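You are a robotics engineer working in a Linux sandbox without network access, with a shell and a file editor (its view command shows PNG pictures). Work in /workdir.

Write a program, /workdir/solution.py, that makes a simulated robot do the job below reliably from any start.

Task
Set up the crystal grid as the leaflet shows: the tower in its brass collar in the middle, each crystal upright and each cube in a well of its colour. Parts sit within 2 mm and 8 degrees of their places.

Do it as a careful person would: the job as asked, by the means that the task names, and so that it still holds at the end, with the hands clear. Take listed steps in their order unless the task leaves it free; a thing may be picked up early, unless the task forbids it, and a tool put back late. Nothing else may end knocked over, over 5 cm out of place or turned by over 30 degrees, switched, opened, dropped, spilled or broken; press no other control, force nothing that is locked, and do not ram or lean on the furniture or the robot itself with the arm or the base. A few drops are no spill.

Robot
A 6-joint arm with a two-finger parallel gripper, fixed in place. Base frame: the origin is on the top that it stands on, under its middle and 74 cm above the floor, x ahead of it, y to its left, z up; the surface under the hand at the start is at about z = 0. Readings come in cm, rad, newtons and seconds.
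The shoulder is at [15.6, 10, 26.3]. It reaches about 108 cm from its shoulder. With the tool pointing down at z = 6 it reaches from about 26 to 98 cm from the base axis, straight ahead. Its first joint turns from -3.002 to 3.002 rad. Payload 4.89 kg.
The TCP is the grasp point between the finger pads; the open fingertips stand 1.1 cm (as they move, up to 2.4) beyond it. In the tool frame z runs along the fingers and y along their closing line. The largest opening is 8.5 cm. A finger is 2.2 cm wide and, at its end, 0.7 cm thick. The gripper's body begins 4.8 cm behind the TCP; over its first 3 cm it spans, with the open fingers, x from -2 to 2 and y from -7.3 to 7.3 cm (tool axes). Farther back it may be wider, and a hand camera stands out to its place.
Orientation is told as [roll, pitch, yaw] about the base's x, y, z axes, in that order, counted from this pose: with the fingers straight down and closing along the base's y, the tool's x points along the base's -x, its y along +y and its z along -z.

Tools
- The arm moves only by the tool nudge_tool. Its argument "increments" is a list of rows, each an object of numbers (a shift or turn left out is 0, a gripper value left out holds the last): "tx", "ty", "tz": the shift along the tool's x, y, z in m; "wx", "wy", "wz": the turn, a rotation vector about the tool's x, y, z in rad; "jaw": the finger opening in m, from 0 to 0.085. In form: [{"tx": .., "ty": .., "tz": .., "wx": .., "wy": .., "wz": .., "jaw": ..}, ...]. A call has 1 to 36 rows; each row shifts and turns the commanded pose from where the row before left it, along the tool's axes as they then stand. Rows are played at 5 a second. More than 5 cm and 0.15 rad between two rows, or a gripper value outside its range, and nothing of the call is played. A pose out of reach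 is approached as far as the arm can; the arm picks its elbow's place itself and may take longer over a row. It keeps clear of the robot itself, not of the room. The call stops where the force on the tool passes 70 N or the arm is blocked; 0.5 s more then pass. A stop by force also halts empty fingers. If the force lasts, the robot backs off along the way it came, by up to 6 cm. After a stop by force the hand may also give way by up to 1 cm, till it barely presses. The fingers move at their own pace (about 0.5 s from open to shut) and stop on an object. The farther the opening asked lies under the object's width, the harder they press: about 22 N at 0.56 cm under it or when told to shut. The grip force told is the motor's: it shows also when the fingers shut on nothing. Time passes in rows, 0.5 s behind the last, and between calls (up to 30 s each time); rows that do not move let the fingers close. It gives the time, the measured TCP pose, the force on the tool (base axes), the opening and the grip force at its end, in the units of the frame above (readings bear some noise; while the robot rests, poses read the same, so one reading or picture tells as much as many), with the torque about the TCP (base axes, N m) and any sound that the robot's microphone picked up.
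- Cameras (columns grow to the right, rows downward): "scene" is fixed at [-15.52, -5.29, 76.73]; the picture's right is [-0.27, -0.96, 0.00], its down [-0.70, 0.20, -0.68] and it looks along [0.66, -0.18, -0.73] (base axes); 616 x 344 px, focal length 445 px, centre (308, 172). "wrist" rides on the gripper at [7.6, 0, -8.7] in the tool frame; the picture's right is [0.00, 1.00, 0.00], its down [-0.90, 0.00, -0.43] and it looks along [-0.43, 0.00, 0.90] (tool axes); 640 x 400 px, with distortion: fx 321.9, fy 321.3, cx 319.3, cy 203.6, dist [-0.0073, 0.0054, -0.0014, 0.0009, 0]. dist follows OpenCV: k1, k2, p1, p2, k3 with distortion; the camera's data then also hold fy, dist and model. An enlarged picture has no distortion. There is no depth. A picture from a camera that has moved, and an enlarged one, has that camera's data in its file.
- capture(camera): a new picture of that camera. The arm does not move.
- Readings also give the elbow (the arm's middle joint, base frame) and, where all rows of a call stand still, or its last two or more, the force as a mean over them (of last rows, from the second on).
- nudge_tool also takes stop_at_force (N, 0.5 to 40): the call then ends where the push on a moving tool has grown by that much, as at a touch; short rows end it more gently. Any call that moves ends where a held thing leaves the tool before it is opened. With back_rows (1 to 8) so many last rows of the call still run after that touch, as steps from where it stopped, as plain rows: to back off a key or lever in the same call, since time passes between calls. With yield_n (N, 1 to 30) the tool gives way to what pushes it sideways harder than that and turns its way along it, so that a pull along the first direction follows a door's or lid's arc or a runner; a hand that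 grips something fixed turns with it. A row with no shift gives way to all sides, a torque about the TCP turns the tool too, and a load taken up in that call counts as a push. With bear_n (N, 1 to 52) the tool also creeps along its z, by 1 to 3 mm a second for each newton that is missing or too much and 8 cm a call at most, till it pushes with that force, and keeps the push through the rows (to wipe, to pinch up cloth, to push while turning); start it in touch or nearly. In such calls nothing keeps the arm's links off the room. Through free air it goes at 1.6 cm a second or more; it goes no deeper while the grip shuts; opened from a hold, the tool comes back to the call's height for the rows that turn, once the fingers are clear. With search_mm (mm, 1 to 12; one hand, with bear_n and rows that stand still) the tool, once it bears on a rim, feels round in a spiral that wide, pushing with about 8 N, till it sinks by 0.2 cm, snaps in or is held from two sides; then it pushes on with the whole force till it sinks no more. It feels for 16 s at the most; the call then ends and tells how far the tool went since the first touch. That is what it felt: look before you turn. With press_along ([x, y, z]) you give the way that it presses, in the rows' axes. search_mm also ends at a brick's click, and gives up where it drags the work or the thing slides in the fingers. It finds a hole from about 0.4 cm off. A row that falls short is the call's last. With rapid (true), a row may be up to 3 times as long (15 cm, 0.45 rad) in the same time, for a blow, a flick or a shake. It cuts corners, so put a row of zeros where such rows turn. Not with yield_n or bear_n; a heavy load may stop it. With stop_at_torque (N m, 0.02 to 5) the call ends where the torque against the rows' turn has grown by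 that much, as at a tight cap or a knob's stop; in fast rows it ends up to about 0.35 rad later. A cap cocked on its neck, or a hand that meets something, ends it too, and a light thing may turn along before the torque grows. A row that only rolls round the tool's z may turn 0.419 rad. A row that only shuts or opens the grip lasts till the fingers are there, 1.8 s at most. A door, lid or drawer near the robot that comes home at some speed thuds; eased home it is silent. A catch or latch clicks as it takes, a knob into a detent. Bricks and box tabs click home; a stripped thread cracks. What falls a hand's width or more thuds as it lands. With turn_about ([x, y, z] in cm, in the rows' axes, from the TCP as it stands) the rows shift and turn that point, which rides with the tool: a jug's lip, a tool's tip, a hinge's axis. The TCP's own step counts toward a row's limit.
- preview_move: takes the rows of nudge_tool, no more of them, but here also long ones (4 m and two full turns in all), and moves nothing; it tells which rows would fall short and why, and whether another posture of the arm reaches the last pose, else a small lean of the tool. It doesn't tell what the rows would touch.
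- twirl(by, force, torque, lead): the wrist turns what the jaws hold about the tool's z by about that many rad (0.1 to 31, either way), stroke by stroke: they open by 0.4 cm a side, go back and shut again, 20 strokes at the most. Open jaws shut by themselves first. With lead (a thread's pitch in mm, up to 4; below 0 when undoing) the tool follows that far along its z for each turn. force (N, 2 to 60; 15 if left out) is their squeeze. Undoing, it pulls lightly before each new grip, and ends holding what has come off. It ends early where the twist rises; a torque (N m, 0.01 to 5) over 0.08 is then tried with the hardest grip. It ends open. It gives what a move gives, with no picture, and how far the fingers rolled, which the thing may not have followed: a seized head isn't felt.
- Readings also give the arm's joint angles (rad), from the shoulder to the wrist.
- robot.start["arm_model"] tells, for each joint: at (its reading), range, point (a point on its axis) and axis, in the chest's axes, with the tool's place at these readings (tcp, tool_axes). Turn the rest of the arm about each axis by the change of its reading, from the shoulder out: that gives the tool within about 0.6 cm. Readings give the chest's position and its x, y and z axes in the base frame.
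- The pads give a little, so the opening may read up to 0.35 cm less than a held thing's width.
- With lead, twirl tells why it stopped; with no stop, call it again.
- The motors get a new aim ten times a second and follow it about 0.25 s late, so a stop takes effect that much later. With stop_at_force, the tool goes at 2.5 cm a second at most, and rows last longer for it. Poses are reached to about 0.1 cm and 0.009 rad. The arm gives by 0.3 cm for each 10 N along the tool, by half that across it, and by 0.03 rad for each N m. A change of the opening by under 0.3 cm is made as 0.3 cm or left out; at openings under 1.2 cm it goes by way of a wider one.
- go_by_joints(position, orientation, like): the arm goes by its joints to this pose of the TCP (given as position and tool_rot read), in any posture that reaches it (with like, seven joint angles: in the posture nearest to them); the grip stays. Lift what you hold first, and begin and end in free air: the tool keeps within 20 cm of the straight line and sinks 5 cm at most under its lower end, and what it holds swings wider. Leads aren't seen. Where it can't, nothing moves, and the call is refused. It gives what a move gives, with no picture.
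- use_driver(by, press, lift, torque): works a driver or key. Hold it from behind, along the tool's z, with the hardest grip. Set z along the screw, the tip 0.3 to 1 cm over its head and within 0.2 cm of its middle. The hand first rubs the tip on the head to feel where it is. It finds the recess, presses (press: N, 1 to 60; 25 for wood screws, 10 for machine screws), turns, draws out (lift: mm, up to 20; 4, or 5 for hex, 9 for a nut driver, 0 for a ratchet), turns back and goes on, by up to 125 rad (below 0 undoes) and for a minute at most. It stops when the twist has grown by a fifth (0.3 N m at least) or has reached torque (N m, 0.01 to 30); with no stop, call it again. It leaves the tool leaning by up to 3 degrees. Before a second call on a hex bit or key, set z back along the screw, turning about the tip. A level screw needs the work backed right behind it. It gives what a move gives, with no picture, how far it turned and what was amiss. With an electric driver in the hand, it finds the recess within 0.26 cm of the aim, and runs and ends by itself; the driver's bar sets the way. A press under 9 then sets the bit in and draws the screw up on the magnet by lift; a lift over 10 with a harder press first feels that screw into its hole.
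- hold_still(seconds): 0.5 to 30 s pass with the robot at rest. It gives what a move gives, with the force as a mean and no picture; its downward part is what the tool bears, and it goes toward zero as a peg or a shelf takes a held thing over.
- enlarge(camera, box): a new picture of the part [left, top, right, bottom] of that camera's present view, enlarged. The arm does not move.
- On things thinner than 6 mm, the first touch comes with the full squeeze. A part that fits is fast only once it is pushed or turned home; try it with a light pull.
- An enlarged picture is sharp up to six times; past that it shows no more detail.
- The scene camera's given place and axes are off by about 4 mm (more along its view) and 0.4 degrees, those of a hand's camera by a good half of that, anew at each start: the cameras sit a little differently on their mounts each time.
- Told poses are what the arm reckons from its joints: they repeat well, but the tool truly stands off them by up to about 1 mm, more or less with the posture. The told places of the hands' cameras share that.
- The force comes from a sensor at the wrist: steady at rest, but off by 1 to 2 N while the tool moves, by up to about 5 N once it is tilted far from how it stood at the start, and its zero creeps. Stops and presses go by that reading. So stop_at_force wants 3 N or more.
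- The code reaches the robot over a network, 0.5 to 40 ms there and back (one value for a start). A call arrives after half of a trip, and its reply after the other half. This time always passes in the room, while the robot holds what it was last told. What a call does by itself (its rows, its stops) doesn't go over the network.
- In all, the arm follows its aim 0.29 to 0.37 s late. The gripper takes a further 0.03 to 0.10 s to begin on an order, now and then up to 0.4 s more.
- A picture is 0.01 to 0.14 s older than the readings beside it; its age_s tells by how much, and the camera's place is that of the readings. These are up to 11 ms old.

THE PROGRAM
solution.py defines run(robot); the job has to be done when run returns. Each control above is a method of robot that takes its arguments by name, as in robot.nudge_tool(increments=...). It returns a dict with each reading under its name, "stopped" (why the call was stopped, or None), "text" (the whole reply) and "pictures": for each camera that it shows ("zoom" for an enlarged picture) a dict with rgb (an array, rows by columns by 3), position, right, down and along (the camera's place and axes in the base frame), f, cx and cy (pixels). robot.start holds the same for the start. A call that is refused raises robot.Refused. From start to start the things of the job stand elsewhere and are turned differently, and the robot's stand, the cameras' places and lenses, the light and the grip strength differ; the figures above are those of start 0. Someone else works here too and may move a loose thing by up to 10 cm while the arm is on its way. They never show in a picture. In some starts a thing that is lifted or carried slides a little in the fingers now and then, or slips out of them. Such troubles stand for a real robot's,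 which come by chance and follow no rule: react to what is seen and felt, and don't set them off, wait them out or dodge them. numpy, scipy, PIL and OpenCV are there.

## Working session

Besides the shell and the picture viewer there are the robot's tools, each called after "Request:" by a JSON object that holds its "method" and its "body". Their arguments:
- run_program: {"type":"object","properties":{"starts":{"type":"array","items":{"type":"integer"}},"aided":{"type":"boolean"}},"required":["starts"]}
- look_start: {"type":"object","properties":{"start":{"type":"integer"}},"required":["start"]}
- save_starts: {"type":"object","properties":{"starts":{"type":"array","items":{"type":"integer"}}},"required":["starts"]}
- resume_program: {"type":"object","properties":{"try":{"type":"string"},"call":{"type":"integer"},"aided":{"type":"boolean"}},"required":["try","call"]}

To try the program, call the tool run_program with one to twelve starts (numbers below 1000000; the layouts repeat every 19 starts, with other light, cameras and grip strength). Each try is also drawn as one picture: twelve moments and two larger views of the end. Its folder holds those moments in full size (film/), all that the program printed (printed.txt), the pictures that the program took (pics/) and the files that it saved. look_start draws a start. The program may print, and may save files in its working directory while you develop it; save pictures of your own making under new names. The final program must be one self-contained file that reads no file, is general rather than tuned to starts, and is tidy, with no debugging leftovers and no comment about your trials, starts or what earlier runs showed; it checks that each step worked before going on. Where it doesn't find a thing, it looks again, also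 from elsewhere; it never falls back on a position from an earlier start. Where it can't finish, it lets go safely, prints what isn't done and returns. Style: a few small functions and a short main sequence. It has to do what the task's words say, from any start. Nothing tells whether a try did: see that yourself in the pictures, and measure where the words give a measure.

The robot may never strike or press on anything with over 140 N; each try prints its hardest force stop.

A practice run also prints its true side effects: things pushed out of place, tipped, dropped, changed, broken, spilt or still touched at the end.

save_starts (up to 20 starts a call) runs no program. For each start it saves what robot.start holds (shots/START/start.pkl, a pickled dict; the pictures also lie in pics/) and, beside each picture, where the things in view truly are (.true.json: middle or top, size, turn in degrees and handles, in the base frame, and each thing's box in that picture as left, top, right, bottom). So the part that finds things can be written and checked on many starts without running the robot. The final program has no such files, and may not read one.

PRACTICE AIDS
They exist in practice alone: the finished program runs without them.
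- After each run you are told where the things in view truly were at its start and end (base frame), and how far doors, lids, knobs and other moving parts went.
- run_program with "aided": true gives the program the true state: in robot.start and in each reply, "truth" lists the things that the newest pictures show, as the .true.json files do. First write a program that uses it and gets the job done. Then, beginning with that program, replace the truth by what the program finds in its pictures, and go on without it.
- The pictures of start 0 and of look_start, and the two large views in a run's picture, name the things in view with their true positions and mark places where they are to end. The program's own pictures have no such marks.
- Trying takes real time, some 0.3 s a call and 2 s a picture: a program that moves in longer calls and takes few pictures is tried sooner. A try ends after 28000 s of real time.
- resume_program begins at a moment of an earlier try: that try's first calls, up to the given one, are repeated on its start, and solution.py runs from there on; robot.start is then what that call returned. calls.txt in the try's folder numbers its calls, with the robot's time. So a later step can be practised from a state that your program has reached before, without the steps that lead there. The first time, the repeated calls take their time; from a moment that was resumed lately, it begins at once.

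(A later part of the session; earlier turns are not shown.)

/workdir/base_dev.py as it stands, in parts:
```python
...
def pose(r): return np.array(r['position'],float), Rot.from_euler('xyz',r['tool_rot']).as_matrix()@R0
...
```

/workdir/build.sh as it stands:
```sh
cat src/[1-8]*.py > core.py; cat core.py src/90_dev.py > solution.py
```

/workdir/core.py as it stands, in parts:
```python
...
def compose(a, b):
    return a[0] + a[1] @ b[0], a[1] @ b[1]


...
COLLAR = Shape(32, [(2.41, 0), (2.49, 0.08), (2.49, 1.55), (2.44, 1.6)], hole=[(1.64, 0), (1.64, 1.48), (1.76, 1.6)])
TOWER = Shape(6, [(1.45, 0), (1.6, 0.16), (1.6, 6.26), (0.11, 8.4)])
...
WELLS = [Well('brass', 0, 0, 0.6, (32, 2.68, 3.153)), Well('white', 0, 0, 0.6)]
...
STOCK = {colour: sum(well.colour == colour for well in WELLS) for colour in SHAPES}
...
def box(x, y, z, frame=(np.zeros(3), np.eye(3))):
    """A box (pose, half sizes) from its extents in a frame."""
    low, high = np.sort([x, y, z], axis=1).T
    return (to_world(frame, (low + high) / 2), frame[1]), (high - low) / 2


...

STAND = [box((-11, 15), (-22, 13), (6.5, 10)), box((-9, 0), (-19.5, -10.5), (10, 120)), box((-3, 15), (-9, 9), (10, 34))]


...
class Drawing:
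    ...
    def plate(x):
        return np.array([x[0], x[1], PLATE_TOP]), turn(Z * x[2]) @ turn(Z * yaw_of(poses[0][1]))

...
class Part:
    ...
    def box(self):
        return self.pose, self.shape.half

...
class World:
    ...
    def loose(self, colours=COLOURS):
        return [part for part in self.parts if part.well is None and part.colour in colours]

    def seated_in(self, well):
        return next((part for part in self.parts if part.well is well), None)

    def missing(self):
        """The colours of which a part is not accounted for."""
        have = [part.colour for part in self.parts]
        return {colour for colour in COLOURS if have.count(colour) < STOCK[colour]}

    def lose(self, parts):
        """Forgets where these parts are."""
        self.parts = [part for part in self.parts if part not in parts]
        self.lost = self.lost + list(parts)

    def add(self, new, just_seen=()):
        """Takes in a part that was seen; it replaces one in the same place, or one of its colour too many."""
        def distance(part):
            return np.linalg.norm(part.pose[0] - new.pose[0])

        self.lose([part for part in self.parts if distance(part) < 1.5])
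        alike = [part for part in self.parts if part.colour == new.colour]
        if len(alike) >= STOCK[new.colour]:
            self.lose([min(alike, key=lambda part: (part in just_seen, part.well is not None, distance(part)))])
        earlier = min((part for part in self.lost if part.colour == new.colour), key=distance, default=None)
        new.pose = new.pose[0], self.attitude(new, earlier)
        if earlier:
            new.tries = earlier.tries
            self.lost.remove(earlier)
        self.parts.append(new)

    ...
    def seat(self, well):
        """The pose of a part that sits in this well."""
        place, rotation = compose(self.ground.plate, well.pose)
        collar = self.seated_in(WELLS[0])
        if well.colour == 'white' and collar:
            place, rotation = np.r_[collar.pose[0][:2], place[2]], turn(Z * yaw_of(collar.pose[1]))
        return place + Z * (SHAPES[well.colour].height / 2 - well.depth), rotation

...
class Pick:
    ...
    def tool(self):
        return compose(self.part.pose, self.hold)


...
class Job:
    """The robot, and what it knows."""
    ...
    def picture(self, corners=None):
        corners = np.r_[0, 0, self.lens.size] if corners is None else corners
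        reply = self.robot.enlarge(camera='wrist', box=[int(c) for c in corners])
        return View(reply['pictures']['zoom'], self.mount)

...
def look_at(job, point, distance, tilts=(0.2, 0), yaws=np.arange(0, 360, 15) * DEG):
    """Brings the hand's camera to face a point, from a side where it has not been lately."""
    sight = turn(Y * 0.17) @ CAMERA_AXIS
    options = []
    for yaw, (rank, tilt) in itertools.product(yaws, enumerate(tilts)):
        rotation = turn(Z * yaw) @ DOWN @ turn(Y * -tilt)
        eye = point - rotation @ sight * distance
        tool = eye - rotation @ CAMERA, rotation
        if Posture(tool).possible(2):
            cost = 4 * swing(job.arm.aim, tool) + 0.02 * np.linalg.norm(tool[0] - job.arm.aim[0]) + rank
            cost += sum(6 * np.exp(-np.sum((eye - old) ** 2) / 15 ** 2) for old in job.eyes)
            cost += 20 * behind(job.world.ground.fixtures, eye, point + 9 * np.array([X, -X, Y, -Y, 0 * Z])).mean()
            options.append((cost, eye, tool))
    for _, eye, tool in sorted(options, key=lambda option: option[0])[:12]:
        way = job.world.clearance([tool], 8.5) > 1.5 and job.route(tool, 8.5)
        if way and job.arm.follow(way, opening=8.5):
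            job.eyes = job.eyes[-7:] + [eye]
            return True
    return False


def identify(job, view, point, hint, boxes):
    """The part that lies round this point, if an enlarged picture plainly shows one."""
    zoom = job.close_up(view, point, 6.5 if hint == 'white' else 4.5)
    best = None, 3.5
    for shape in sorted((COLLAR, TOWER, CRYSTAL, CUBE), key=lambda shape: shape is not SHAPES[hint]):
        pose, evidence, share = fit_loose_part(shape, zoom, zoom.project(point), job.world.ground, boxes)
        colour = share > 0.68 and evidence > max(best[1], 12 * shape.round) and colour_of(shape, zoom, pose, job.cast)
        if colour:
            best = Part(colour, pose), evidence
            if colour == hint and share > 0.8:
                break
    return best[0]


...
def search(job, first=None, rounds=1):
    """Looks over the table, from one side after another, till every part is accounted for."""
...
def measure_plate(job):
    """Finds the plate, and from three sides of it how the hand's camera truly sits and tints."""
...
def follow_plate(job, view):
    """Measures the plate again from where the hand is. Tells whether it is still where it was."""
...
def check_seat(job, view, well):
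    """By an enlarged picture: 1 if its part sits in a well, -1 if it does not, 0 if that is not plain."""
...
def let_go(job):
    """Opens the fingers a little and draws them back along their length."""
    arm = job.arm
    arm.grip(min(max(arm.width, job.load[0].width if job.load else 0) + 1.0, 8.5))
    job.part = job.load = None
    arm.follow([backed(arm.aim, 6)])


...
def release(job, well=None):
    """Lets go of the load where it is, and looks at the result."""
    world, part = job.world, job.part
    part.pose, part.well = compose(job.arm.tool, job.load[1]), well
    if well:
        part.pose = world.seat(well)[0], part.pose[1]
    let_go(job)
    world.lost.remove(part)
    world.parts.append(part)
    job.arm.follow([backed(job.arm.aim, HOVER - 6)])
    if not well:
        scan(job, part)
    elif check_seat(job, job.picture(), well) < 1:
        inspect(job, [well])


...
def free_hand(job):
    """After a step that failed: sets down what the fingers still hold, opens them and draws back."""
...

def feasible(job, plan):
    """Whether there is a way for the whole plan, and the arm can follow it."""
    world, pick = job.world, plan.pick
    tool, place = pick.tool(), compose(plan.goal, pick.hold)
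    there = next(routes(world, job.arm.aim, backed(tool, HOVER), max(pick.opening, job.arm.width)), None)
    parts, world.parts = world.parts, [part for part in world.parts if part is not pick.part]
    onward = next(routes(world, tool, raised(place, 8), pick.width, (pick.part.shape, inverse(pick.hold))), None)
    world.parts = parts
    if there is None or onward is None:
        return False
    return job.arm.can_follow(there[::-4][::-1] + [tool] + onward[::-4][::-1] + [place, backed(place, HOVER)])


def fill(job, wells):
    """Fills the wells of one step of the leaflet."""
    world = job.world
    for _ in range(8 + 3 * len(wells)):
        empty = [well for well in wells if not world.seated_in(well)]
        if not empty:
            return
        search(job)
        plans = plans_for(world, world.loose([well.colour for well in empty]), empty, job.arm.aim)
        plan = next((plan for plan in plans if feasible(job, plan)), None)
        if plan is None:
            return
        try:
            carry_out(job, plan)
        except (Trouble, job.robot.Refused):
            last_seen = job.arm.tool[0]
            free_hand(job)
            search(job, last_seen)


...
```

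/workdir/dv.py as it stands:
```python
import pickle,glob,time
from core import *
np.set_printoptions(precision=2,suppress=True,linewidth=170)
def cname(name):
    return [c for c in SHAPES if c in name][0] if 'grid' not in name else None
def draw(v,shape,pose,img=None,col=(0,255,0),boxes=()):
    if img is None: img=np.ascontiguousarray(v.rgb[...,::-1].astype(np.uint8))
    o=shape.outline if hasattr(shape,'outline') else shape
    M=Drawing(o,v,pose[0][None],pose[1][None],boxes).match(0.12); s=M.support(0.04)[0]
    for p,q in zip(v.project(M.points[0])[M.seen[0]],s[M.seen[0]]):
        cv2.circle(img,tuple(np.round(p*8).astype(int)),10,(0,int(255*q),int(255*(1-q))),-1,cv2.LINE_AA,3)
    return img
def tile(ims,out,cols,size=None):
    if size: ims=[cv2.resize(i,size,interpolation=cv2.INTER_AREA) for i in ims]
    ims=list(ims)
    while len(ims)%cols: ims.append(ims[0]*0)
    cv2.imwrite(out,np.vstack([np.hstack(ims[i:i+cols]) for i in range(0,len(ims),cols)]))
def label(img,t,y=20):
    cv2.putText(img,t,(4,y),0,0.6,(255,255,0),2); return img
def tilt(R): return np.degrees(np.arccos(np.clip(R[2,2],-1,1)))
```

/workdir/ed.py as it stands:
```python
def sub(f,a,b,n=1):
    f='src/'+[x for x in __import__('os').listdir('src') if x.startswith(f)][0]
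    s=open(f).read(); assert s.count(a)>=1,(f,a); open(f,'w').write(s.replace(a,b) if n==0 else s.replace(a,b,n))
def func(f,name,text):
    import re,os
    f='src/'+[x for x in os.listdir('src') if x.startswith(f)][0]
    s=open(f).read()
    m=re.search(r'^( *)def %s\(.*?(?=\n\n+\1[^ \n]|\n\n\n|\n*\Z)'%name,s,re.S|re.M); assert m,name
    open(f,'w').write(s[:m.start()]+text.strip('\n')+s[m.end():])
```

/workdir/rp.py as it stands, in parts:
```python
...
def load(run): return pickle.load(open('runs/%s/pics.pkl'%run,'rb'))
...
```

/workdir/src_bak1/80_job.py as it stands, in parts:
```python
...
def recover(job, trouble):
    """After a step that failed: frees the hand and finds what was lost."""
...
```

```bash
cd /workdir && sed -n '181,224p;373,420p' runs/020_start23/log.txt | cut -c1-200; cat rp.py
```

```text
 261.3 PLAN blue [34.87  0.54  2.  ] y80 t0 well [48.9  7.6  3.1] cost 1.3/0.5 pick [35.2   0.48  4.46] y170 t12 top[-0.2  0.  -1. ] place [49.17  7.72  5.57] y-165 t12 top[-0.2 -0.1 -1. ] open 3.8000
 264.3    id #100 blue [34.9  0.5  2. ] -> blue [34.86  0.58  2.  ] y-10 t0 2.2:7/0.92
 264.3   scan #99 missing 
 268.9    follow True {'stop_at_force': 6} err [-0.04 -0.06  0.05] F [ 0.2  0.3 -0.2] w 3.8
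 270.2    grip #101 True [ 0.02 -0.02  0.01] [ 0.01  0.05 -0.06] ev 5.9 sh 0.64 w 2.2
 270.2   took blue w 2.2
 273.0    hand #102 True [-0.   -0.01  0.04] [-0.22  0.03 -0.33] ev 6.8 sh 0.81 w 2.2
 273.0    plate #102 True [-0.04  0.01 -0.  ] 0.001 sh 0.88
 274.8    STOP stopped in row 4: the held thing left the tool; the commande [49.06  7.76  7.31] F [-0.1  0.7 -0.2] w 0.0
 274.8    follow False {} err [-0.05 -0.02 -0.06] F [ 0.1 -0.1  0.7] w 0.0
 274.8 TROUBLE the part is no longer in the fingers
 281.8   look_at [49.  8.  1.] True [51.16 -0.18 27.75] y-75 t12 top[-0.   0.2 -1. ]
 281.8    id #104 blue [48.8  7.1  4.2] -> None None 2.2:6/0.65 1.6:3/0.43 8.4:4/0.53 4.9:3/0.56
 281.8   scan #103 missing {'blue'}
 285.5   look_at [35. -6.  1.] True [ 30.93 -13.11  27.79] y-120 t11
 285.5    id #106 blue [47.8  6.6  4.2] -> blue [48.49  7.34  3.54] y15 t0 2.2:9/0.76 1.6:5/0.51 8.4:6/0.51 4.9:3/0.45
 285.5   scan #105 missing 
 285.5 PLAN blue [48.49  7.34  3.54] y105 t0 well [48.8  7.7  3.1] cost 0.1/0.0 pick [48.49  7.34  5.82] y-75 t0 place [48.82  7.66  5.4 ] y-75 t0 open 3.8000000000000003
 289.5    id #108 blue [48.5  7.3  3.5] -> blue [48.75  7.39  3.75] y15 t0 2.2:8/0.74 1.6:4/0.45 8.4:5/0.47 4.9:6/0.69
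 289.5   scan #107 missing 
 295.5    follow True {'stop_at_force': 6} err [-0.01 -0.05 -0.05] F [ 0.  -0.2  0.1] w 3.83
 296.8    grip #109 True [ 0.35  0.03 -0.  ] [ 0.08  0.   -1.18] ev 3.8 sh 0.57 w 2.2
 296.8   took blue w 2.2
 298.8    hand #110 True [ 0.01 -0.    0.  ] [-0.02 -0.42  0.21] ev 4.5 sh 0.63 w 2.2
 298.8    plate #110 True [ 0.    0.03 -0.01] 0.001 sh 0.93
 300.4    hand #111 True [ 0.01 -0.01 -0.07] [-0.05 -0.29 -0.3 ] ev 4.6 sh 0.63 w 2.2
 300.4    plate #111 True [-0.01 -0.02  0.01] 0.000 sh 0.90
 303.9    STOP stopped in row 4: the force on the tool changed by as much a [48.82  7.97  6.58] F [ 0.  -0.2 -0.3] w 2.2
 303.9    follow False {'stop_at_force': 7} err [ 0.06 -0.03  1.37] F [ 0.9 -0.3 -5.8] w 2.2
 306.3    hand #112 True [-0.    0.01 -0.04] [0.17 1.07 0.79] ev 4.9 sh 0.71 w 2.2
 306.3    plate #112 True [ 0.   -0.01 -0.01] 0.000 sh 0.90
 308.8    STOP stopped in row 4: the force on the tool changed by as much a [48.81  7.94  6.54] F [ 0.7 -0.2  0.4] w 2.2
 308.8    follow False {'stop_at_force': 7} err [ 0.03 -0.01  1.37] F [ 0.4 -0.5 -1.8] w 2.2
 311.1    hand #113 True [-0.01  0.   -0.1 ] [ 0.05  0.43 -0.13] ev 5.2 sh 0.60 w 2.2
 311.1    plate #113 True [-0.    0.01 -0.  ] 0.000 sh 0.90
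 313.7    STOP stopped in row 4: the force on the tool changed by as much a [48.85  7.93  6.53] F [ 0.2 -0.2  0.2] w 2.2
 313.7    follow False {'stop_at_force': 7} err [ 0.06 -0.01  1.46] F [ 1.3 -0.8 -4. ] w 2.2
 314.7   insert False
 314.7 TROUBLE the part did not go in
 318.4    hand #114 True [-0.    0.01  0.03] [-0.13 -0.01  1.15] ev 4.9 sh 0.55 w 2.2
 321.1    STOP stopped in row 4: the force on the tool changed by as much a [38.64 18.99  3.95] F [0.2 0.3 0.2] w 2.2
 321.1    follow False {'stop_at_force': 3.5} err [0.07 0.   1.07] F [0.  0.3 0.7] w 2.2
 324.8    id #116 blue [38.7 18.7  1.9] -> blue [38.53 19.42  1.12] y14 t0 2.2:9/0.94
 324.8   scan #115 missing 
 569.1   insert True
 573.2    seat #192 red 1 [-0.04  0.02  0.01] [  -0.1    -0.08 -179.93] ev 8.0 sh 0.92 alt 6.0
 577.8   look_at [58. 10.  3.] True [62.33 12.44 22.37] y30 t12 top[-0.2 -0.1 -1. ]
 577.8    plate #193 True [-0.02  0.03 -0.04] 0.001 sh 0.89
 577.8    seat #194 purple 1 [ 0.04  0.02 -0.  ] [ 0.07 -0.06  0.18] ev 5.6 sh 0.87 alt 1.3
 577.8    seat #195 pink 1 [-0.  0.  0.] [-0.01  0.01 -0.06] ev 8.0 sh 0.89 alt 3.3
 577.8    seat #196 purple 1 [ 0.01 -0.03  0.  ] [ 0.03  0.03 -0.06] ev 7.9 sh 0.87 alt 1.9
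 577.8    seat #197 pink 1 [-0.06 -0.05  0.  ] [ 0.07 -0.09  0.21] ev 7.0 sh 0.87 alt 4.9
 577.8    seat #198 purple 1 [-0.06 -0.03  0.01] [-0.1  -0.1   1.94] ev 8.2 sh 0.84 alt 2.7
 577.8    seat #199 pink 1 [-0.02  0.08 -0.  ] [ 0.01 -0.01  1.03] ev 7.2 sh 0.86 alt 3.3
 577.8    seat #200 red 1 [0.04 0.06 0.02] [  0.    -0.02 179.73] ev 7.6 sh 0.85 alt 2.3
 577.8    seat #201 orange 1 [ 0.06 -0.03 -0.  ] [-0.08  0.08 90.44] ev 8.5 sh 0.88 alt 3.6
 577.8    seat #202 yellow 1 [-0.   -0.03  0.  ] [ 0.03 -0.   -0.19] ev 8.3 sh 0.85 alt 6.6
 577.8    seat #203 green 1 [-0.05  0.02  0.01] [-0.03  0.06 -0.18] ev 8.7 sh 0.89 alt 3.9
 577.8    seat #204 teal 1 [-0.05  0.06  0.  ] [  0.06  -0.02 -90.12] ev 8.3 sh 0.88 alt 4.6
 577.8    seat #205 blue 1 [-0.02  0.06 -0.01] [-0.04 -0.1  90.27] ev 8.8 sh 0.87 alt 6.0
 582.3   look_at [58. 10.  3.] True [62.4  12.5  22.39] y30 t11
 582.3    plate #206 True [ 0.01  0.01 -0.01] 0.001 sh 0.89
 582.3    seat #207 purple 1 [0.02 0.02 0.  ] [-0.03  0.03 -0.16] ev 5.3 sh 0.86 alt 1.1
 582.3    seat #208 pink 1 [0.   0.01 0.  ] [-0.01 -0.   -0.09] ev 8.0 sh 0.90 alt 3.6
 582.3    seat #209 purple 1 [ 0.01 -0.03  0.  ] [ 0.04  0.02 -0.1 ] ev 7.9 sh 0.87 alt 2.1
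 582.3    seat #210 pink 1 [-0.07 -0.06  0.  ] [ 0.04 -0.09  1.23] ev 6.8 sh 0.87 alt 5.4
 582.3    seat #211 purple 1 [-0.06 -0.   -0.  ] [ 0.03 -0.11  1.93] ev 8.3 sh 0.86 alt 2.6
 582.3    seat #212 pink 1 [-0.02  0.08  0.  ] [ 0.   -0.01  1.08] ev 7.2 sh 0.86 alt 3.4
 582.3    seat #213 red 1 [0.04 0.06 0.02] [  0.    -0.02 179.84] ev 7.6 sh 0.86 alt 2.8
 582.3    seat #214 orange 1 [ 0.06 -0.03 -0.  ] [-0.07  0.09 90.43] ev 8.5 sh 0.88 alt 3.5
 582.3    seat #215 yellow 1 [-0.01 -0.03  0.  ] [ 0.03 -0.01 -0.07] ev 8.4 sh 0.84 alt 6.2
 582.3    seat #216 green 1 [-0.05  0.05 -0.  ] [ 0.09 -0.04 -0.17] ev 8.8 sh 0.90 alt 3.7
 582.3    seat #217 teal 1 [-0.05  0.06  0.  ] [  0.04  -0.01 -90.06] ev 8.3 sh 0.89 alt 4.9
 582.3    seat #218 blue 1 [-0.03  0.06 -0.  ] [-0.1  -0.   90.32] ev 8.6 sh 0.86 alt 5.9
 582.3 PLAN white [58.39 10.38  6.47] y-75 t0 well [58.4 10.2  6.3] cost 0.0/0.0 pick [58.39 10.38  7.58] y15 t0 place [58.44 10.24  7.4 ] y15 t0 open 4.800000000000001
 587.2    id #220 white [58.4 10.4  6.5] -> white [58.55 10.21  6.33] y45 t0 8.4:11/0.90
 587.2   scan #219 missing 
 592.0    follow True {'stop_at_force': 6} err [ 0.01  0.   -0.02] F [ 0.1 -0.2 -0.2] w 4.81
 593.3    grip #221 True [ 0.05  0.07 -0.  ] [0.19 0.24 0.48] ev 5.7 sh 0.55 w 3.2
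 593.3   took white w 3.2
 595.5    hand #222 True [-0.01 -0.01 -0.05] [-0.09 -0.82 -0.85] ev 8.6 sh 0.77 w 3.2
 595.5    plate #222 True [-0.03 -0.03  0.02] 0.000 sh 0.91
 597.1    hand #223 True [ 0.    0.01 -0.  ] [-0.09 -0.07  0.49] ev 9.9 sh 0.79 w 3.2
 597.1    plate #223 True [ 0.01 -0.01 -0.  ] 0.000 sh 0.92
 603.3    follow True {'stop_at_force': 7} err [0.08 0.03 0.17] F [-0.6 -0.3  5.4] w 3.2
 603.3   insert True
 607.3    seat #225 white 1 [0.05 0.04 0.  ] [ 0.07 -0.07  0.4 ] ev 10.7 sh 0.92 alt 2.0
 611.0   look_at [58. 10.  3.] True [57.12 14.6  22.32] y105 t12 top[ 0.1 -0.2 -1. ]
 611.0    plate #226 True [ 0.02  0.03 -0.03] 0.001 sh 0.90
 611.0    seat #227 white 1 [ 0.04  0.03 -0.  ] [0.03 0.03 0.17] ev 11.0 sh 0.92 alt 4.1
 611.0    seat #228 purple 1 [-0.03  0.03  0.  ] [0.04 0.04 0.04] ev 7.9 sh 0.88 alt 3.6
 611.0    seat #229 pink 1 [ 0.    0.06 -0.  ] [ 0.04 -0.05  0.01] ev 3.4 sh 0.86 alt 0.4
from dv import *
def load(run): return pickle.load(open('runs/%s/pics.pkl'%run,'rb'))
def view(e):
    img=cv2.imdecode(e['jpg'],1)
    p,A=e['told']
    return View(dict(rgb=img[...,::-1],f=e['f'],cx=e['centre'][0],cy=e['centre'][1],position=p,right=A[:,0],down=A[:,1],along=A[:,2]),e['mount'])
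def show(run,ns,out='view/a.png',cols=2,size=None):
    L=load(run); tile([label(cv2.imdecode(L[n]['jpg'],1),'#%d %.0fs'%(n,L[n]['clock'])) for n in ns],out,cols,size or (640,397))
if __name__=='__main__':
    import sys
    ns=[int(a) for a in sys.argv[2:]]
    show(sys.argv[1],ns,cols=2 if len(ns)<5 else 3,size=None if len(ns)<5 else (480,298))
```

```bash
cd /workdir && grep -n "white" runs/020_start23/log.txt | cut -c1-200 | head -20; python rp.py 020_start23 104 106 108 109 110 114; python - <<'E'
from rp import *
L=load('020_start23')
for n in (104,106,108,109,110,114,116):
    print(n,[t for t in L[n]['truth'] if 'blue' in t['name']])
E
```

```text
18:  12.4   scan #3 missing {'white', 'yellow', 'pink', 'orange', 'purple', 'green'}
20:  18.5    id #11 white [87.4 31.1  2.4] -> white [86.1  32.46  5.11] y24 t0 8.4:18/0.93
47:  49.1 PLAN white [86.1  32.46  5.11] y24 t0 well [58.5 10.2  6.3] cost 0.1/0.0 pick [86.1  32.46  6.22] y174 t0 place [58.47 10.22  7.42] y135 t0 open 4.800000000000001
48:  52.0    id #29 white [86.1 32.5  5.1] -> white [86.09 32.45  5.1 ] y24 t0 8.4:14/0.94
52:  58.2   took white w 3.2
59:  72.0    seat #34 white 1 [ 0.07  0.07 -0.  ] [-0.03 -0.01  0.08] ev 9.1 sh 0.93 alt 1.4
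102: 136.3    id #58 white [10.8 -4.1  1.5] -> white [ 9.06 -5.16  1.6 ] y-132 t90 top[-0.3 -1.   0. ] 8.4:4/0.72 1.6:5/0.48 4.9:3/0.55 2.2:2/0.52
142: 204.1    id #80 white [10.8  1.9  1.5] -> None None 8.4:4/0.51 1.6:5/0.48 4.9:3/0.57 2.2:3/0.54
153: 219.2    id #84 white [61.6  7.2  4.2] -> white [58.39 10.38  6.47] y45 t0 8.4:10/0.92
240: 351.0    id #126 white [10.9  0.   1.5] -> None None 8.4:4/0.43 1.6:5/0.52 4.9:3/0.58 2.2:3/0.63
294: 431.9    id #150 white [11.6 -1.1  1.5] -> None None 8.4:3/0.52 1.6:4/0.48 4.9:3/0.53 2.2:3/0.43
350: 528.6    id #180 white [ 8.3 -0.2  1.5] -> None None 8.4:3/0.46 1.6:3/0.41 4.9:2/0.48 2.2:2/0.50
351: 528.6    id #181 white [12.2  4.   1.5] -> None None 8.4:-0/0.37 1.6:-0/0.46 4.9:1/0.43 2.2:1/0.43
403: 582.3 PLAN white [58.39 10.38  6.47] y-75 t0 well [58.4 10.2  6.3] cost 0.0/0.0 pick [58.39 10.38  7.58] y15 t0 place [58.44 10.24  7.4 ] y15 t0 open 4.800000000000001
404: 587.2    id #220 white [58.4 10.4  6.5] -> white [58.55 10.21  6.33] y45 t0 8.4:11/0.90
408: 593.3   took white w 3.2
415: 607.3    seat #225 white 1 [0.05 0.04 0.  ] [ 0.07 -0.07  0.4 ] ev 10.7 sh 0.92 alt 2.0
418: 611.0    seat #227 white 1 [ 0.04  0.03 -0.  ] [0.03 0.03 0.17] ev 11.0 sh 0.92 alt 4.1
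433: 618.1    seat #241 white 1 [-0.03  0.01  0.01] [-0.1   0.25  0.24] ev 10.2 sh 0.93 alt 3.1
104 [{'name': 'blue stone cube', 'centre': [48.7, 7.6, 3.1], 'size': [2.2, 2.2, 2.2], 'yaw': -75.0, 'tilt': 0, 'foot_top_z': [2.0, 4.2]}]
106 [{'name': 'blue stone cube', 'centre': [48.7, 7.6, 3.1], 'size': [2.2, 2.2, 2.2], 'yaw': -75.0, 'tilt': 0, 'foot_top_z': [2.0, 4.2]}]
108 [{'name': 'blue stone cube', 'centre': [48.7, 7.6, 3.1], 'size': [2.2, 2.2, 2.2], 'yaw': -75.0, 'tilt': 0, 'foot_top_z': [2.0, 4.2]}]
109 [{'name': 'blue stone cube', 'centre': [48.7, 7.6, 3.1], 'size': [2.2, 2.2, 2.2], 'yaw': -75.0, 'tilt': 2, 'foot_top_z': [2.0, 4.3]}]
110 [{'name': 'blue stone cube', 'centre': [48.7, 8.2, 10.2], 'size': [2.2, 2.2, 2.2], 'yaw': -76.0, 'tilt': 2, 'foot_top_z': [9.0, 11.3]}]
114 [{'name': 'blue stone cube', 'centre': [38.4, 19.3, 4.4], 'size': [2.2, 2.2, 2.2], 'yaw': -76.0, 'tilt': 5, 'foot_top_z': [3.2, 5.6]}]
116 [{'name': 'blue stone cube', 'centre': [38.5, 19.4, 1.1], 'size': [2.2, 2.2, 2.2], 'yaw': -76.0, 'tilt': 0, 'foot_top_z': [0.0, 2.2]}]
```

View /workdir/view/a.png

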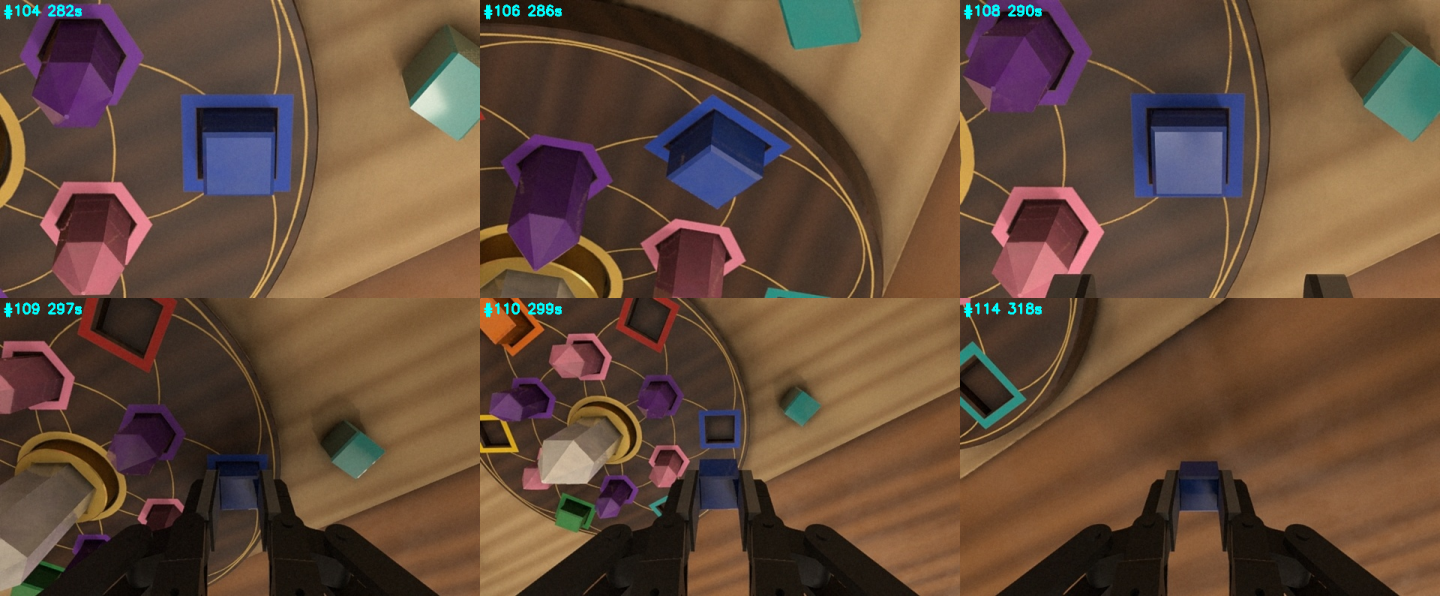

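```bash
cd /workdir && grep -A14 TROUBLE runs/020_start{29,36}/log.txt | cut -d- -f2- | cut -c1-200; python rp.py 020_start23 57 58 80 126
```

```text
runs/020_start29/log.txt:  40.6 TROUBLE the part is no longer in the fingers
  45.9   look_at [51. -4.  1.] True [59.2  -1.74 27.76] y15 t12 top[-0.2 -0.1 -1. ]
  45.9   scan #24 missing {'brass'}
  50.7   look_at [68. 19.  1.] True [59.62 21.47 27.73] y165 t11
  50.7    id #26 orange [50.5 -3.   4.2] -> None None 2.2:3/0.57 1.6:13/0.60 8.4:5/0.55 4.9:4/0.52
  50.7   scan #25 missing {'brass'}
  55.1   look_at [ 28. -20.   1.] True [ 25.83 -12.31  27.7 ] y105 t12 top[ 0.1 -0.2 -1. ]
  55.1    id #28 brass [50.6 -5.2  4.2] -> None None 1.6:10/0.57 8.4:5/0.52 4.9:4/0.56 2.2:4/0.59
  55.1    id #29 brass [46.6 -5.3  4.2] -> brass [49.3  -5.87  3.67] y-14 t0 1.6:27/0.84
  55.1   scan #27 missing 
  55.1 PLAN brass [49.3  -5.87  3.67] y106 t0 well [51.2 -3.9  2.9] cost 0.1/0.0 pick [49.3  -5.88  5.85] y136 t0 place [51.23 -3.94  5.08] y135 t0 open 6.58
  59.0    id #31 brass [49.3 -5.9  3.7] -> brass [49.4  -5.83  3.58] y46 t0 1.6:31/0.89
  59.0   scan #30 missing 
  63.8    follow True {'stop_at_force': 6} err [-0.02  0.01 -0.06] F [-0.9 -1.5  0.3] w 6.6
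  65.7    grip #32 True [ 0.02 -0.06  0.01] [ 0.04  0.07 -0.33] ev 24.7 sh 0.79 w 4.95
-
runs/020_start29/log.txt:  88.2 TROUBLE the part is no longer in the fingers
  93.4   look_at [51. -4.  1.] True [45.49  1.78 27.77] y135 t12 top[ 0.1 -0.1 -1. ]
  93.4    id #41 white [55.9 -1.3  4.2] -> white [52.79  0.9   6.9 ] y49 t0 8.4:14/0.89
  93.4   scan #40 missing 
  93.4 PLAN white [52.79  0.9   6.9 ] y-11 t0 well [51.3 -4.   6.3] cost 0.0/0.0 pick [52.79  0.9   8.02] y139 t0 place [51.29 -3.97  7.41] y134 t0 open 4.800000000000001
  95.5    id #43 white [52.8  0.9  6.9] -> white [52.75  0.87  6.89] y-11 t0 8.4:12/0.94
  95.5   scan #42 missing 
 100.1    follow True {'stop_at_force': 6} err [0.01 0.03 0.02] F [ 0.5 -0.5 -1. ] w 4.85
 101.5    grip #44 True [-0.01 -0.06 -0.  ] [ 0.19  0.1  -0.48] ev 10.0 sh 0.85 w 3.2
 101.5   took white w 3.2
 103.7    hand #45 True [-0.    0.    0.02] [0.05 0.28 0.27] ev 8.9 sh 0.82 w 3.2
 103.7    plate #45 True [-0.02  0.01  0.02] 0.000 sh 0.95
 105.3    hand #46 True [-0.01  0.01 -0.01] [-0.04 -0.12  0.26] ev 11.6 sh 0.84 w 3.2
 105.3    plate #46 True [ 0.01 -0.02  0.  ] 0.000 sh 0.95
 110.3    STOP stopped in row 16: the force on the tool changed by as much  [51.35 -3.91  7.48] F [-0.8 -0.4 -0.4] w 3.2
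-
runs/020_start36/log.txt: 399.8 TROUBLE the part is no longer in the fingers
 405.3   look_at [ 57. -29.   1.] True [ 59.23 -21.28  27.79] y75 t12 top[-0.1 -0.2 -1. ]
 405.3    id #142 green [ 57.3 -28.4   4.2] -> green [ 57.13 -28.91   3.56] y30 t0 2.2:6/0.85
 405.3   scan #141 missing 
 405.3 PLAN green [ 57.13 -28.91   3.56] y120 t0 well [ 57.1 -29.    3.1] cost 0.1/0.0 pick [ 57.13 -28.91   5.83] y30 t0 place [ 57.06 -29.05   5.38] y30 t0 open 3.8000000000000003
 408.0    id #144 green [ 57.1 -28.9   3.6] -> green [ 57.09 -29.03   3.31] y30 t0 2.2:7/0.91
 408.0   scan #143 missing 
 412.5    follow True {'stop_at_force': 6} err [ 0.   -0.02 -0.  ] F [ 0.1  0.5 -0.3] w 3.8
 413.7    grip #145 True [ 0.15 -0.04  0.  ] [-0.03  0.12 -0.14] ev 4.8 sh 0.55 w 2.21
 413.7   took green w 2.21
 415.5    hand #146 True [-0.03  0.    0.01] [ 0.12  0.48 -0.35] ev 5.4 sh 0.61 w 2.21
 415.5    plate #146 True [-0.03 -0.04  0.01] 0.001 sh 0.90
 417.0    hand #147 True [-0. -0.  0.] [-0.16 -0.33  0.29] ev 6.0 sh 0.67 w 2.21
 417.0    plate #147 True [0.02 0.03 0.02] 0.000 sh 0.84
 420.8    STOP stopped in row 10: the force on the tool changed by as much  [ 57.03 -29.09   5.6 ] F [0.8 0.4 1.8] w 2.21
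```

View /workdir/view/a.png

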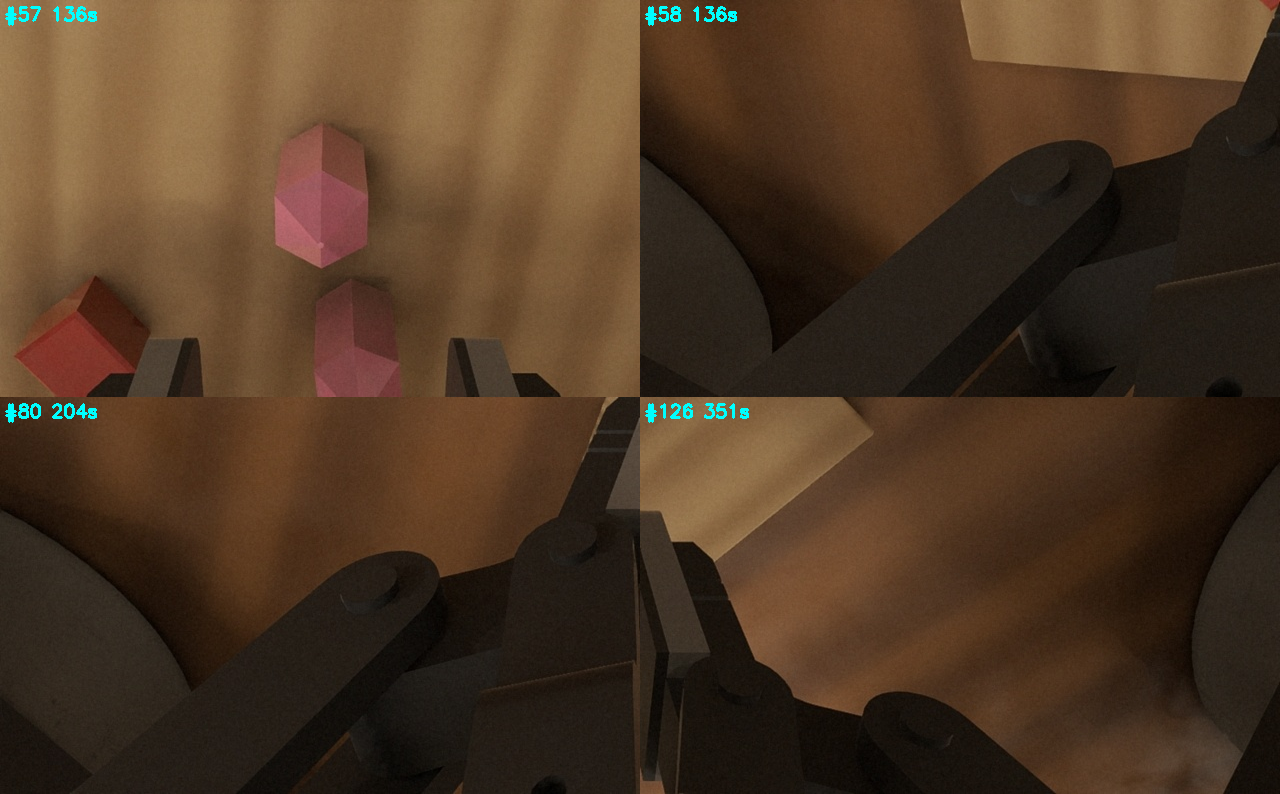

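```bash
cd /workdir && cat t_seat.py dv.py; tail -5 src/80_job.py >/dev/null; sed -n 205,222p src/80_job.py
```

```text
from rp import *
import re,sys
def judge(shape,zoom,seat,boxes):
    shifts=[np.zeros(3)]+[0.09*heading(a) for a in np.arange(4)*np.pi/2]
    fitA=best_fit(shape,zoom,[(seat[0]+s,turn(Z*yaw)@seat[1]) for s in shifts for yaw in (0,-0.06,0.06)],(0.06,0.06,0.03,0.01,0.01,0.05),boxes=boxes)
    leans=[turn(heading(a)*lean) for lean in (0.2,0.4) for a in yaw_of(seat[1])+np.arange(12)*np.pi/6]
    starts=[(seat[0]+Z*up,seat[1]) for up in (0.6,0.9)]
    foot=seat[0]-Z*shape.height/2
    starts+=[(foot+Z*(shape.width/2*np.linalg.norm(R[2,:2]))+R@(seat[0]-foot),R@seat[1]) for R in leans]
    P,T=fit_outline(shape.outline,zoom,*map(np.array,zip(*starts)),FINE,(0.06,0.06,0.03,0.02,0.02,0.1),boxes=boxes)
    ev,sh=rate(shape,zoom,P,T,boxes)
    off=(P[:,2]-seat[0][2]>0.4)|((T@seat[1].T)[:,2,2]<np.cos(0.13))
    return fitA, ev[off].max(initial=-9)
res=[]
for run in sys.argv[1:]:
    L=load(run)
    for l in open('runs/%s/log.txt'%run):
        m=re.search(r'seat #(\d+) (\w+) (True|False)',l)
        if not m: continue
        e=L[int(m[1])]; v=view(e); W=World(e['plate'])
        for c,p,w in e['parts']:
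            q=Part(c,p); q.well=None if w is None else WELLS[w]; W.parts.append(q)
        part=min([p for p in W.parts if p.well and p.colour==m[2]],key=lambda p:np.linalg.norm(v.project(p.pose[0])-v.size/2)); well=part.well; shape=part.shape
        if shape is COLLAR and W.seated_in(WELLS[1]): continue
        seat=W.seat(well)
        if shape is CUBE: seat=seat[0],nearest_turn(seat[1],CUBE_TURNS,part.pose[1])
        if shape is COLLAR: seat=seat[0],turn(Z*yaw_of(part.pose[1]))
        sunk=box((-4,4),(-4,4),(-3,-0.03),compose(W.ground.plate,well.pose))
        boxes=W.ground.fixtures+hand_boxes(e['width'],e['tool'])[:-3]+[p.box() for p in W.parts if p is not part]+[sunk]
        (pose,ev,sh),alt=judge(shape,v,seat,boxes)
        (p2,ev2,sh2),alt2=judge(shape,v,raised(seat,-well.depth),boxes)
        obl=np.degrees(np.arccos(unit(v.eye-seat[0])[2]))
        res.append((run,m[1],m[2],shape.height,ev,sh,alt,ev2,sh2,alt2,obl,np.linalg.norm((pose[0]-seat[0])[:2]),np.linalg.norm(v.eye-seat[0]),np.linalg.norm((p2[0]-seat[0])[:2])))
pickle.dump(res,open('seat.pkl','wb'))
for h in (1.6,8.4,4.9,2.2):
    r=np.array([x[4:] for x in res if abs(x[3]-h)<0.01]); q=[0,2,10,50,90,100]
    print(h,len(r),'share',np.percentile(r[:,1],q),'margin',np.percentile(r[:,0]-r[:,2],q),'moved',np.percentile(r[:,7],q),'\n    raised: share',np.percentile(r[:,4],q),'margin',np.percentile(r[:,3]-r[:,5],q),'moved',np.percentile(r[:,9],q))
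for x in [x for x in res if x[5]<0.6 or x[4]-x[6]<-1.2][:25]: print(x[:3],np.array(x[4:]))
import pickle,glob,time
from core import *
np.set_printoptions(precision=2,suppress=True,linewidth=170)
def cname(name):
    return [c for c in SHAPES if c in name][0] if 'grid' not in name else None
def draw(v,shape,pose,img=None,col=(0,255,0),boxes=()):
    if img is None: img=np.ascontiguousarray(v.rgb[...,::-1].astype(np.uint8))
    o=shape.outline if hasattr(shape,'outline') else shape
    M=Drawing(o,v,pose[0][None],pose[1][None],boxes).match(0.12); s=M.support(0.04)[0]
    for p,q in zip(v.project(M.points[0])[M.seen[0]],s[M.seen[0]]):
        cv2.circle(img,tuple(np.round(p*8).astype(int)),10,(0,int(255*q),int(255*(1-q))),-1,cv2.LINE_AA,3)
    return img
def tile(ims,out,cols,size=None):
    if size: ims=[cv2.resize(i,size,interpolation=cv2.INTER_AREA) for i in ims]
    ims=list(ims)
    while len(ims)%cols: ims.append(ims[0]*0)
    cv2.imwrite(out,np.vstack([np.hstack(ims[i:i+cols]) for i in range(0,len(ims),cols)]))
def label(img,t,y=20):
    cv2.putText(img,t,(4,y),0,0.6,(255,255,0),2); return img
def tilt(R): return np.degrees(np.arccos(np.clip(R[2,2],-1,1)))
    astray = [(base + Z * shape.width / 2 * np.hypot(*lean[2, :2]) + lean @ (place - base), lean @ rotation) for lean in leans]
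    astray += [(place + Z * up, rotation) for up in (0.6, 0.9)]
    places, turns, evidence, _ = refit(shape, zoom, astray, (0.06, 0.06, 0.03, 0.02, 0.02, 0.1), boxes=boxes)
    against = evidence[(places[:, 2] > place[2] + 0.4) | (turns[:, 2] @ rotation[2] < np.cos(0.13))].max(initial=0)
    seated = [(place + 0.09 * shift, turn(Z * yaw) @ rotation) for shift in (0 * X, X, -X, Y, -Y) for yaw in (0, -0.06, 0.06)]
    places, turns, evidence, share = refit(shape, zoom, seated, (0.06, 0.06, 0.03, 0.01, 0.01, 0.05), boxes=boxes)
    best = evidence.argmax()
    pose = places[best], turns[best]
    if share[best] < 0.55 or evidence[best] < against - 1 or np.linalg.norm((pose[0] - place)[:2]) > 0.25:
        return -1
    if colour_of(shape, zoom, pose, job.cast) not in (None, well.colour):
        return -1
    part.pose = pose
    return int(evidence[best] > against)


def look_in_hand(job, view, lifted=True):
    """Measures how the load sits in the fingers: sideways while it still rests, and how far it slid once lifted.
```

```bash
cd /workdir && python - <<'E'
from ed import *
sub('15',"""STAND = [box((-11, 15), (-22, 13), (6.5, 10)), box((-9, 0), (-19.5, -10.5), (10, 120)), box((-3, 15), (-9, 9), (10, 34))]""",
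"""STAND = [box((-11, 15), (-22, 13), (6.5, 10)), box((-9, 0), (-19.5, -10.5), (10, 120)),
         box((-3, 15), (-9, 9), (10, 34)), box((-13, 13), (-13, 13), (0, 6.5))]""")
sub('50','''    def add(self, new, just_seen=()):
        """Takes in a part that was seen; it replaces one in the same place, or one of its colour too many."""
        def distance(part):
            return np.linalg.norm(part.pose[0] - new.pose[0])

        self.lose([part for part in self.parts if distance(part) < 1.5])
        alike = [part for part in self.parts if part.colour == new.colour]
        if len(alike) >= STOCK[new.colour]:
            self.lose([min(alike, key=lambda part: (part in just_seen, part.well is not None, distance(part)))])
''','''    def add(self, new, just_seen=()):
        """Takes in a part that was seen; it replaces a loose one in the same place, or one of its colour too many."""
        def distance(part):
            return np.linalg.norm(part.pose[0] - new.pose[0])

        seated = [part for part in self.parts if part.well]
        if any(distance(part) < 1.5 for part in seated) or [p.colour for p in seated].count(new.colour) == STOCK[new.colour]:
            return
        self.lose([part for part in self.loose() if distance(part) < 1.5])
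        if new.colour not in self.missing():
            self.lose([min(self.loose([new.colour]), key=lambda part: (part in just_seen, distance(part)))])
''')
sub('50','''    def add(self, new''','''    def put(self, part, pose, well=None):
        """Takes back a part that was in the hand."""
        part.pose, part.well = (self.seat(well)[0] if well else pose[0], pose[1]), well
        self.lost.remove(part)
        self.parts.append(part)

    def add(self, new''')
sub('80','''    world, part = job.world, job.part
    part.pose, part.well = compose(job.arm.tool, job.load[1]), well
    if well:
        part.pose = world.seat(well)[0], part.pose[1]
    let_go(job)
    world.lost.remove(part)
    world.parts.append(part)
''','''    part = job.part
    job.world.put(part, compose(job.arm.tool, job.load[1]), well)
    let_go(job)
''')
sub('80','''        except (Trouble, job.robot.Refused):
            last_seen = job.arm.tool[0]
            free_hand(job)
            search(job, last_seen)
''','''        except (Trouble, job.robot.Refused):
            recover(job, plan)
''')
sub('80','''def feasible(''','''def recover(job, plan):
    """After a step that failed: frees the hand and finds the part again. It may have slipped right into its well."""
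    part, last_seen = job.part, job.arm.tool[0]
    free_hand(job)
    if plan.well and part in job.world.lost and np.linalg.norm((last_seen - plan.goal[0])[:2]) < 3:
        job.world.put(part, plan.goal, plan.well)
        inspect(job, [plan.well], needed=2)
    search(job, last_seen)


def feasible(''')
func('80','inspect','''
def inspect(job, wells, needed=0):
    """Looks at filled wells from two sides or more. A part with fewer votes than needed has to be found anew."""
    world = job.world
    votes = {well: 0 for well in wells if world.seated_in(well)}
    for _ in range(4):
        unsettled = [well for well, vote in votes.items() if abs(vote) < 2]
        if unsettled and look_at(job, world.ground.plate[0], 30):
            view = job.picture()
            follow_plate(job, view)
            for well in unsettled:
                votes[well] += check_seat(job, view, well)
    world.lose([world.seated_in(well) for well, vote in votes.items() if vote < needed])
''')
sub('80',"""cost += sum(6 * np.exp(-np.sum((eye - old) ** 2) / 15 ** 2) for old in job.eyes)""",
"""cost += sum(9 * 0.8 ** age * np.exp(-np.sum((eye - old) ** 2) / 15 ** 2) for age, old in enumerate(job.eyes))""")
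sub('80',"job.eyes = job.eyes[-7:] + [eye]","job.eyes = [eye] + job.eyes[:9]")
sub('80',"evidence > max(best[1], 12 * shape.round)","evidence > max(best[1], {COLLAR: 12, TOWER: 6}.get(shape, 0))")
E
sh build.sh; cat core.py > /tmp/exp.py; cat >> /tmp/exp.py <<'E'

def run(robot):
    job = Job(robot); measure_plate(job); W = job.world; out = []
    for k in range(3):
        look_at(job, W.ground.plate[0], 30); view = job.picture(); follow_plate(job, view); r = []
        for well in WELLS:
            p = Part(well.colour, W.seat(well)); p.well = well; W.parts = [p]
            r.append(check_seat(job, view, well))
        W.parts = []
        print(job.eyes[0].round(), r)
E
cp /tmp/exp.py solution.py; grep -h " id .*-> white" runs/0{14,20}*/log.txt | grep -o "8.4:[0-9]*/[0-9.]*" | sort -t: -k2 -n | head -12 | tr '\n' ' '
```

```text
8.4:4/0.72 8.4:10/0.92 8.4:11/0.90 8.4:12/0.85 8.4:12/0.88 8.4:12/0.89 8.4:12/0.90 8.4:12/0.92 8.4:12/0.92 8.4:12/0.94 8.4:13/0.80 8.4:13/0.87 
```

Request:
{"method": "run_program", "body": {"starts": [19,23]}}

```text
start 19: the program ran to its end; ended at 26 s after 60 calls; force stops 0; side effects: none; picture: runs/021_start19/film.png
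truly, at the start (base frame, cm): brass collar middle [24.9, -38.3, 1.7], turned -12.0 degrees; white quartz tower middle [73.5, -30.7, 5.1], turned -58.0 degrees; purple crystal point middle [30.0, -29.3, 3.4], turned 45.0 degrees; pink crystal point middle [17.4, -29.0, 3.4], turned 131.0 degrees; purple crystal point middle [81.9, -29.8, 3.4], turned 14.0 degrees; pink crystal point middle [64.4, -36.1, 3.4], turned 137.0 degrees; purple crystal point middle [72.8, -37.0, 3.4], turned 82.0 degrees; red stone cube middle [22.1, -29.2, 2.0], turned 160.0 degrees; orange stone cube middle [74.1, -20.1, 1.7], turned -135.0 degrees; yellow stone cube middle [81.1, -24.3, 2.0], turned 51.0 degrees; green stone cube middle [83.5, -35.4, 2.0], turned -40.0 degrees; teal stone cube middle [31.7, -21.2, 2.0], turned 73.0 degrees; blue stone cube middle [25.0, -24.2, 2.0], turned -145.0 degrees; crystal grid leaflet middle [48.5, -58.0, 13.3], turned -180.0 degrees; crystal grid plate middle [48.5, -34.0, 1.8], turned -180.0 degrees; crystal grid board middle [48.5, -34.0, 0.5], turned -180.0 degrees
truly, at the end (base frame, cm): brass collar middle [24.9, -38.3, 1.7], turned -12.0 degrees; white quartz tower middle [73.5, -30.7, 5.1], turned -58.0 degrees; purple crystal point middle [30.0, -29.3, 3.4], turned 45.0 degrees; pink crystal point middle [17.4, -29.0, 3.4], turned 131.0 degrees; purple crystal point middle [81.9, -29.8, 3.4], turned 14.0 degrees; pink crystal point middle [64.4, -36.1, 3.4], turned 137.0 degrees; purple crystal point middle [72.8, -37.0, 3.4], turned 82.0 degrees; red stone cube middle [22.1, -29.2, 2.0], turned 160.0 degrees; orange stone cube middle [74.1, -20.1, 1.7], turned -135.0 degrees; yellow stone cube middle [81.1, -24.3, 2.0], turned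 51.0 degrees; green stone cube middle [83.5, -35.4, 2.0], turned -40.0 degrees; teal stone cube middle [31.7, -21.2, 2.0], turned 73.0 degrees; blue stone cube middle [25.0, -24.2, 2.0], turned -145.0 degrees; crystal grid plate middle [48.5, -34.0, 1.8], turned -180.0 degrees; crystal grid board middle [48.5, -34.0, 0.5], turned -180.0 degrees; crystal grid leaflet middle [48.5, -58.0, 13.3], turned -180.0 degrees
[ 60. -27.  29.] [-1, -1, -1, -1, -1, -1, -1, -1, 1, 1, 0, -1, -1, 1]
[ 37. -27.  29.] [-1, -1, -1, -1, -1, -1, -1, -1, 0, 1, 0, 1, -1, 0]
[ 45. -47.  29.] [-1, -1, -1, -1, -1, -1, -1, -1, 1, -1, -1, 1, -1, 1]

start 23: the program ran to its end; ended at 28 s after 60 calls; force stops 0; side effects: none; picture: runs/021_start23/film.png
truly, at the start (base frame, cm): brass collar middle [34.7, -18.9, 1.4], turned -137.0 degrees; white quartz tower middle [86.1, 32.5, 5.1], turned 24.0 degrees; purple crystal point middle [48.0, -8.3, 3.4], turned 153.0 degrees; pink crystal point middle [40.5, -13.1, 3.4], turned -33.0 degrees; purple crystal point middle [74.5, 42.9, 3.4], turned 21.0 degrees; pink crystal point middle [72.1, 23.3, 3.4], turned 125.0 degrees; purple crystal point middle [63.4, 33.5, 3.4], turned -136.0 degrees; pink crystal point middle [42.6, -9.2, 3.4], turned -100.0 degrees; red stone cube middle [34.8, -8.8, 2.0], turned -2.0 degrees; orange stone cube middle [77.3, 26.4, 2.0], turned -121.0 degrees; yellow stone cube middle [75.0, 32.5, 2.0], turned -122.0 degrees; green stone cube middle [62.6, 29.3, 2.0], turned -51.0 degrees; teal stone cube middle [40.0, 5.2, 2.0], turned -111.0 degrees; blue stone cube middle [34.8, 0.6, 2.0], turned -100.0 degrees; crystal grid leaflet middle [75.2, -7.3, 13.3], turned -135.0 degrees
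truly, at the end (base frame, cm): brass collar middle [34.7, -18.9, 1.4], turned -137.0 degrees; white quartz tower middle [86.1, 32.5, 5.1], turned 24.0 degrees; purple crystal point middle [48.0, -8.3, 3.4], turned 153.0 degrees; pink crystal point middle [40.5, -13.1, 3.4], turned -33.0 degrees; purple crystal point middle [74.5, 42.9, 3.4], turned 21.0 degrees; pink crystal point middle [72.1, 23.3, 3.4], turned 125.0 degrees; purple crystal point middle [63.4, 33.5, 3.4], turned -136.0 degrees; pink crystal point middle [42.6, -9.2, 3.4], turned -100.0 degrees; red stone cube middle [34.8, -8.8, 2.0], turned -2.0 degrees; orange stone cube middle [77.3, 26.4, 2.0], turned -121.0 degrees; yellow stone cube middle [75.0, 32.5, 2.0], turned -122.0 degrees; green stone cube middle [62.6, 29.3, 2.0], turned -51.0 degrees; teal stone cube middle [40.0, 5.2, 2.0], turned -111.0 degrees; blue stone cube middle [34.8, 0.6, 2.0], turned -100.0 degrees; crystal grid plate middle [58.3, 10.3, 1.8], turned -135.0 degrees; crystal grid board middle [58.3, 10.3, 0.5], turned -135.0 degrees
[62. 24. 29.] [-1, -1, -1, -1, -1, -1, -1, -1, 1, 1, 0, -1, -1, 1]
[45.  7. 29.] [-1, -1, -1, -1, -1, -1, -1, -1, 0, 1, 1, 1, 0, -1]
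[65. -2. 29.] [-1, -1, -1, -1, -1, -1, -1, -1, 0, -1, -1, 1, 1, 1]
```

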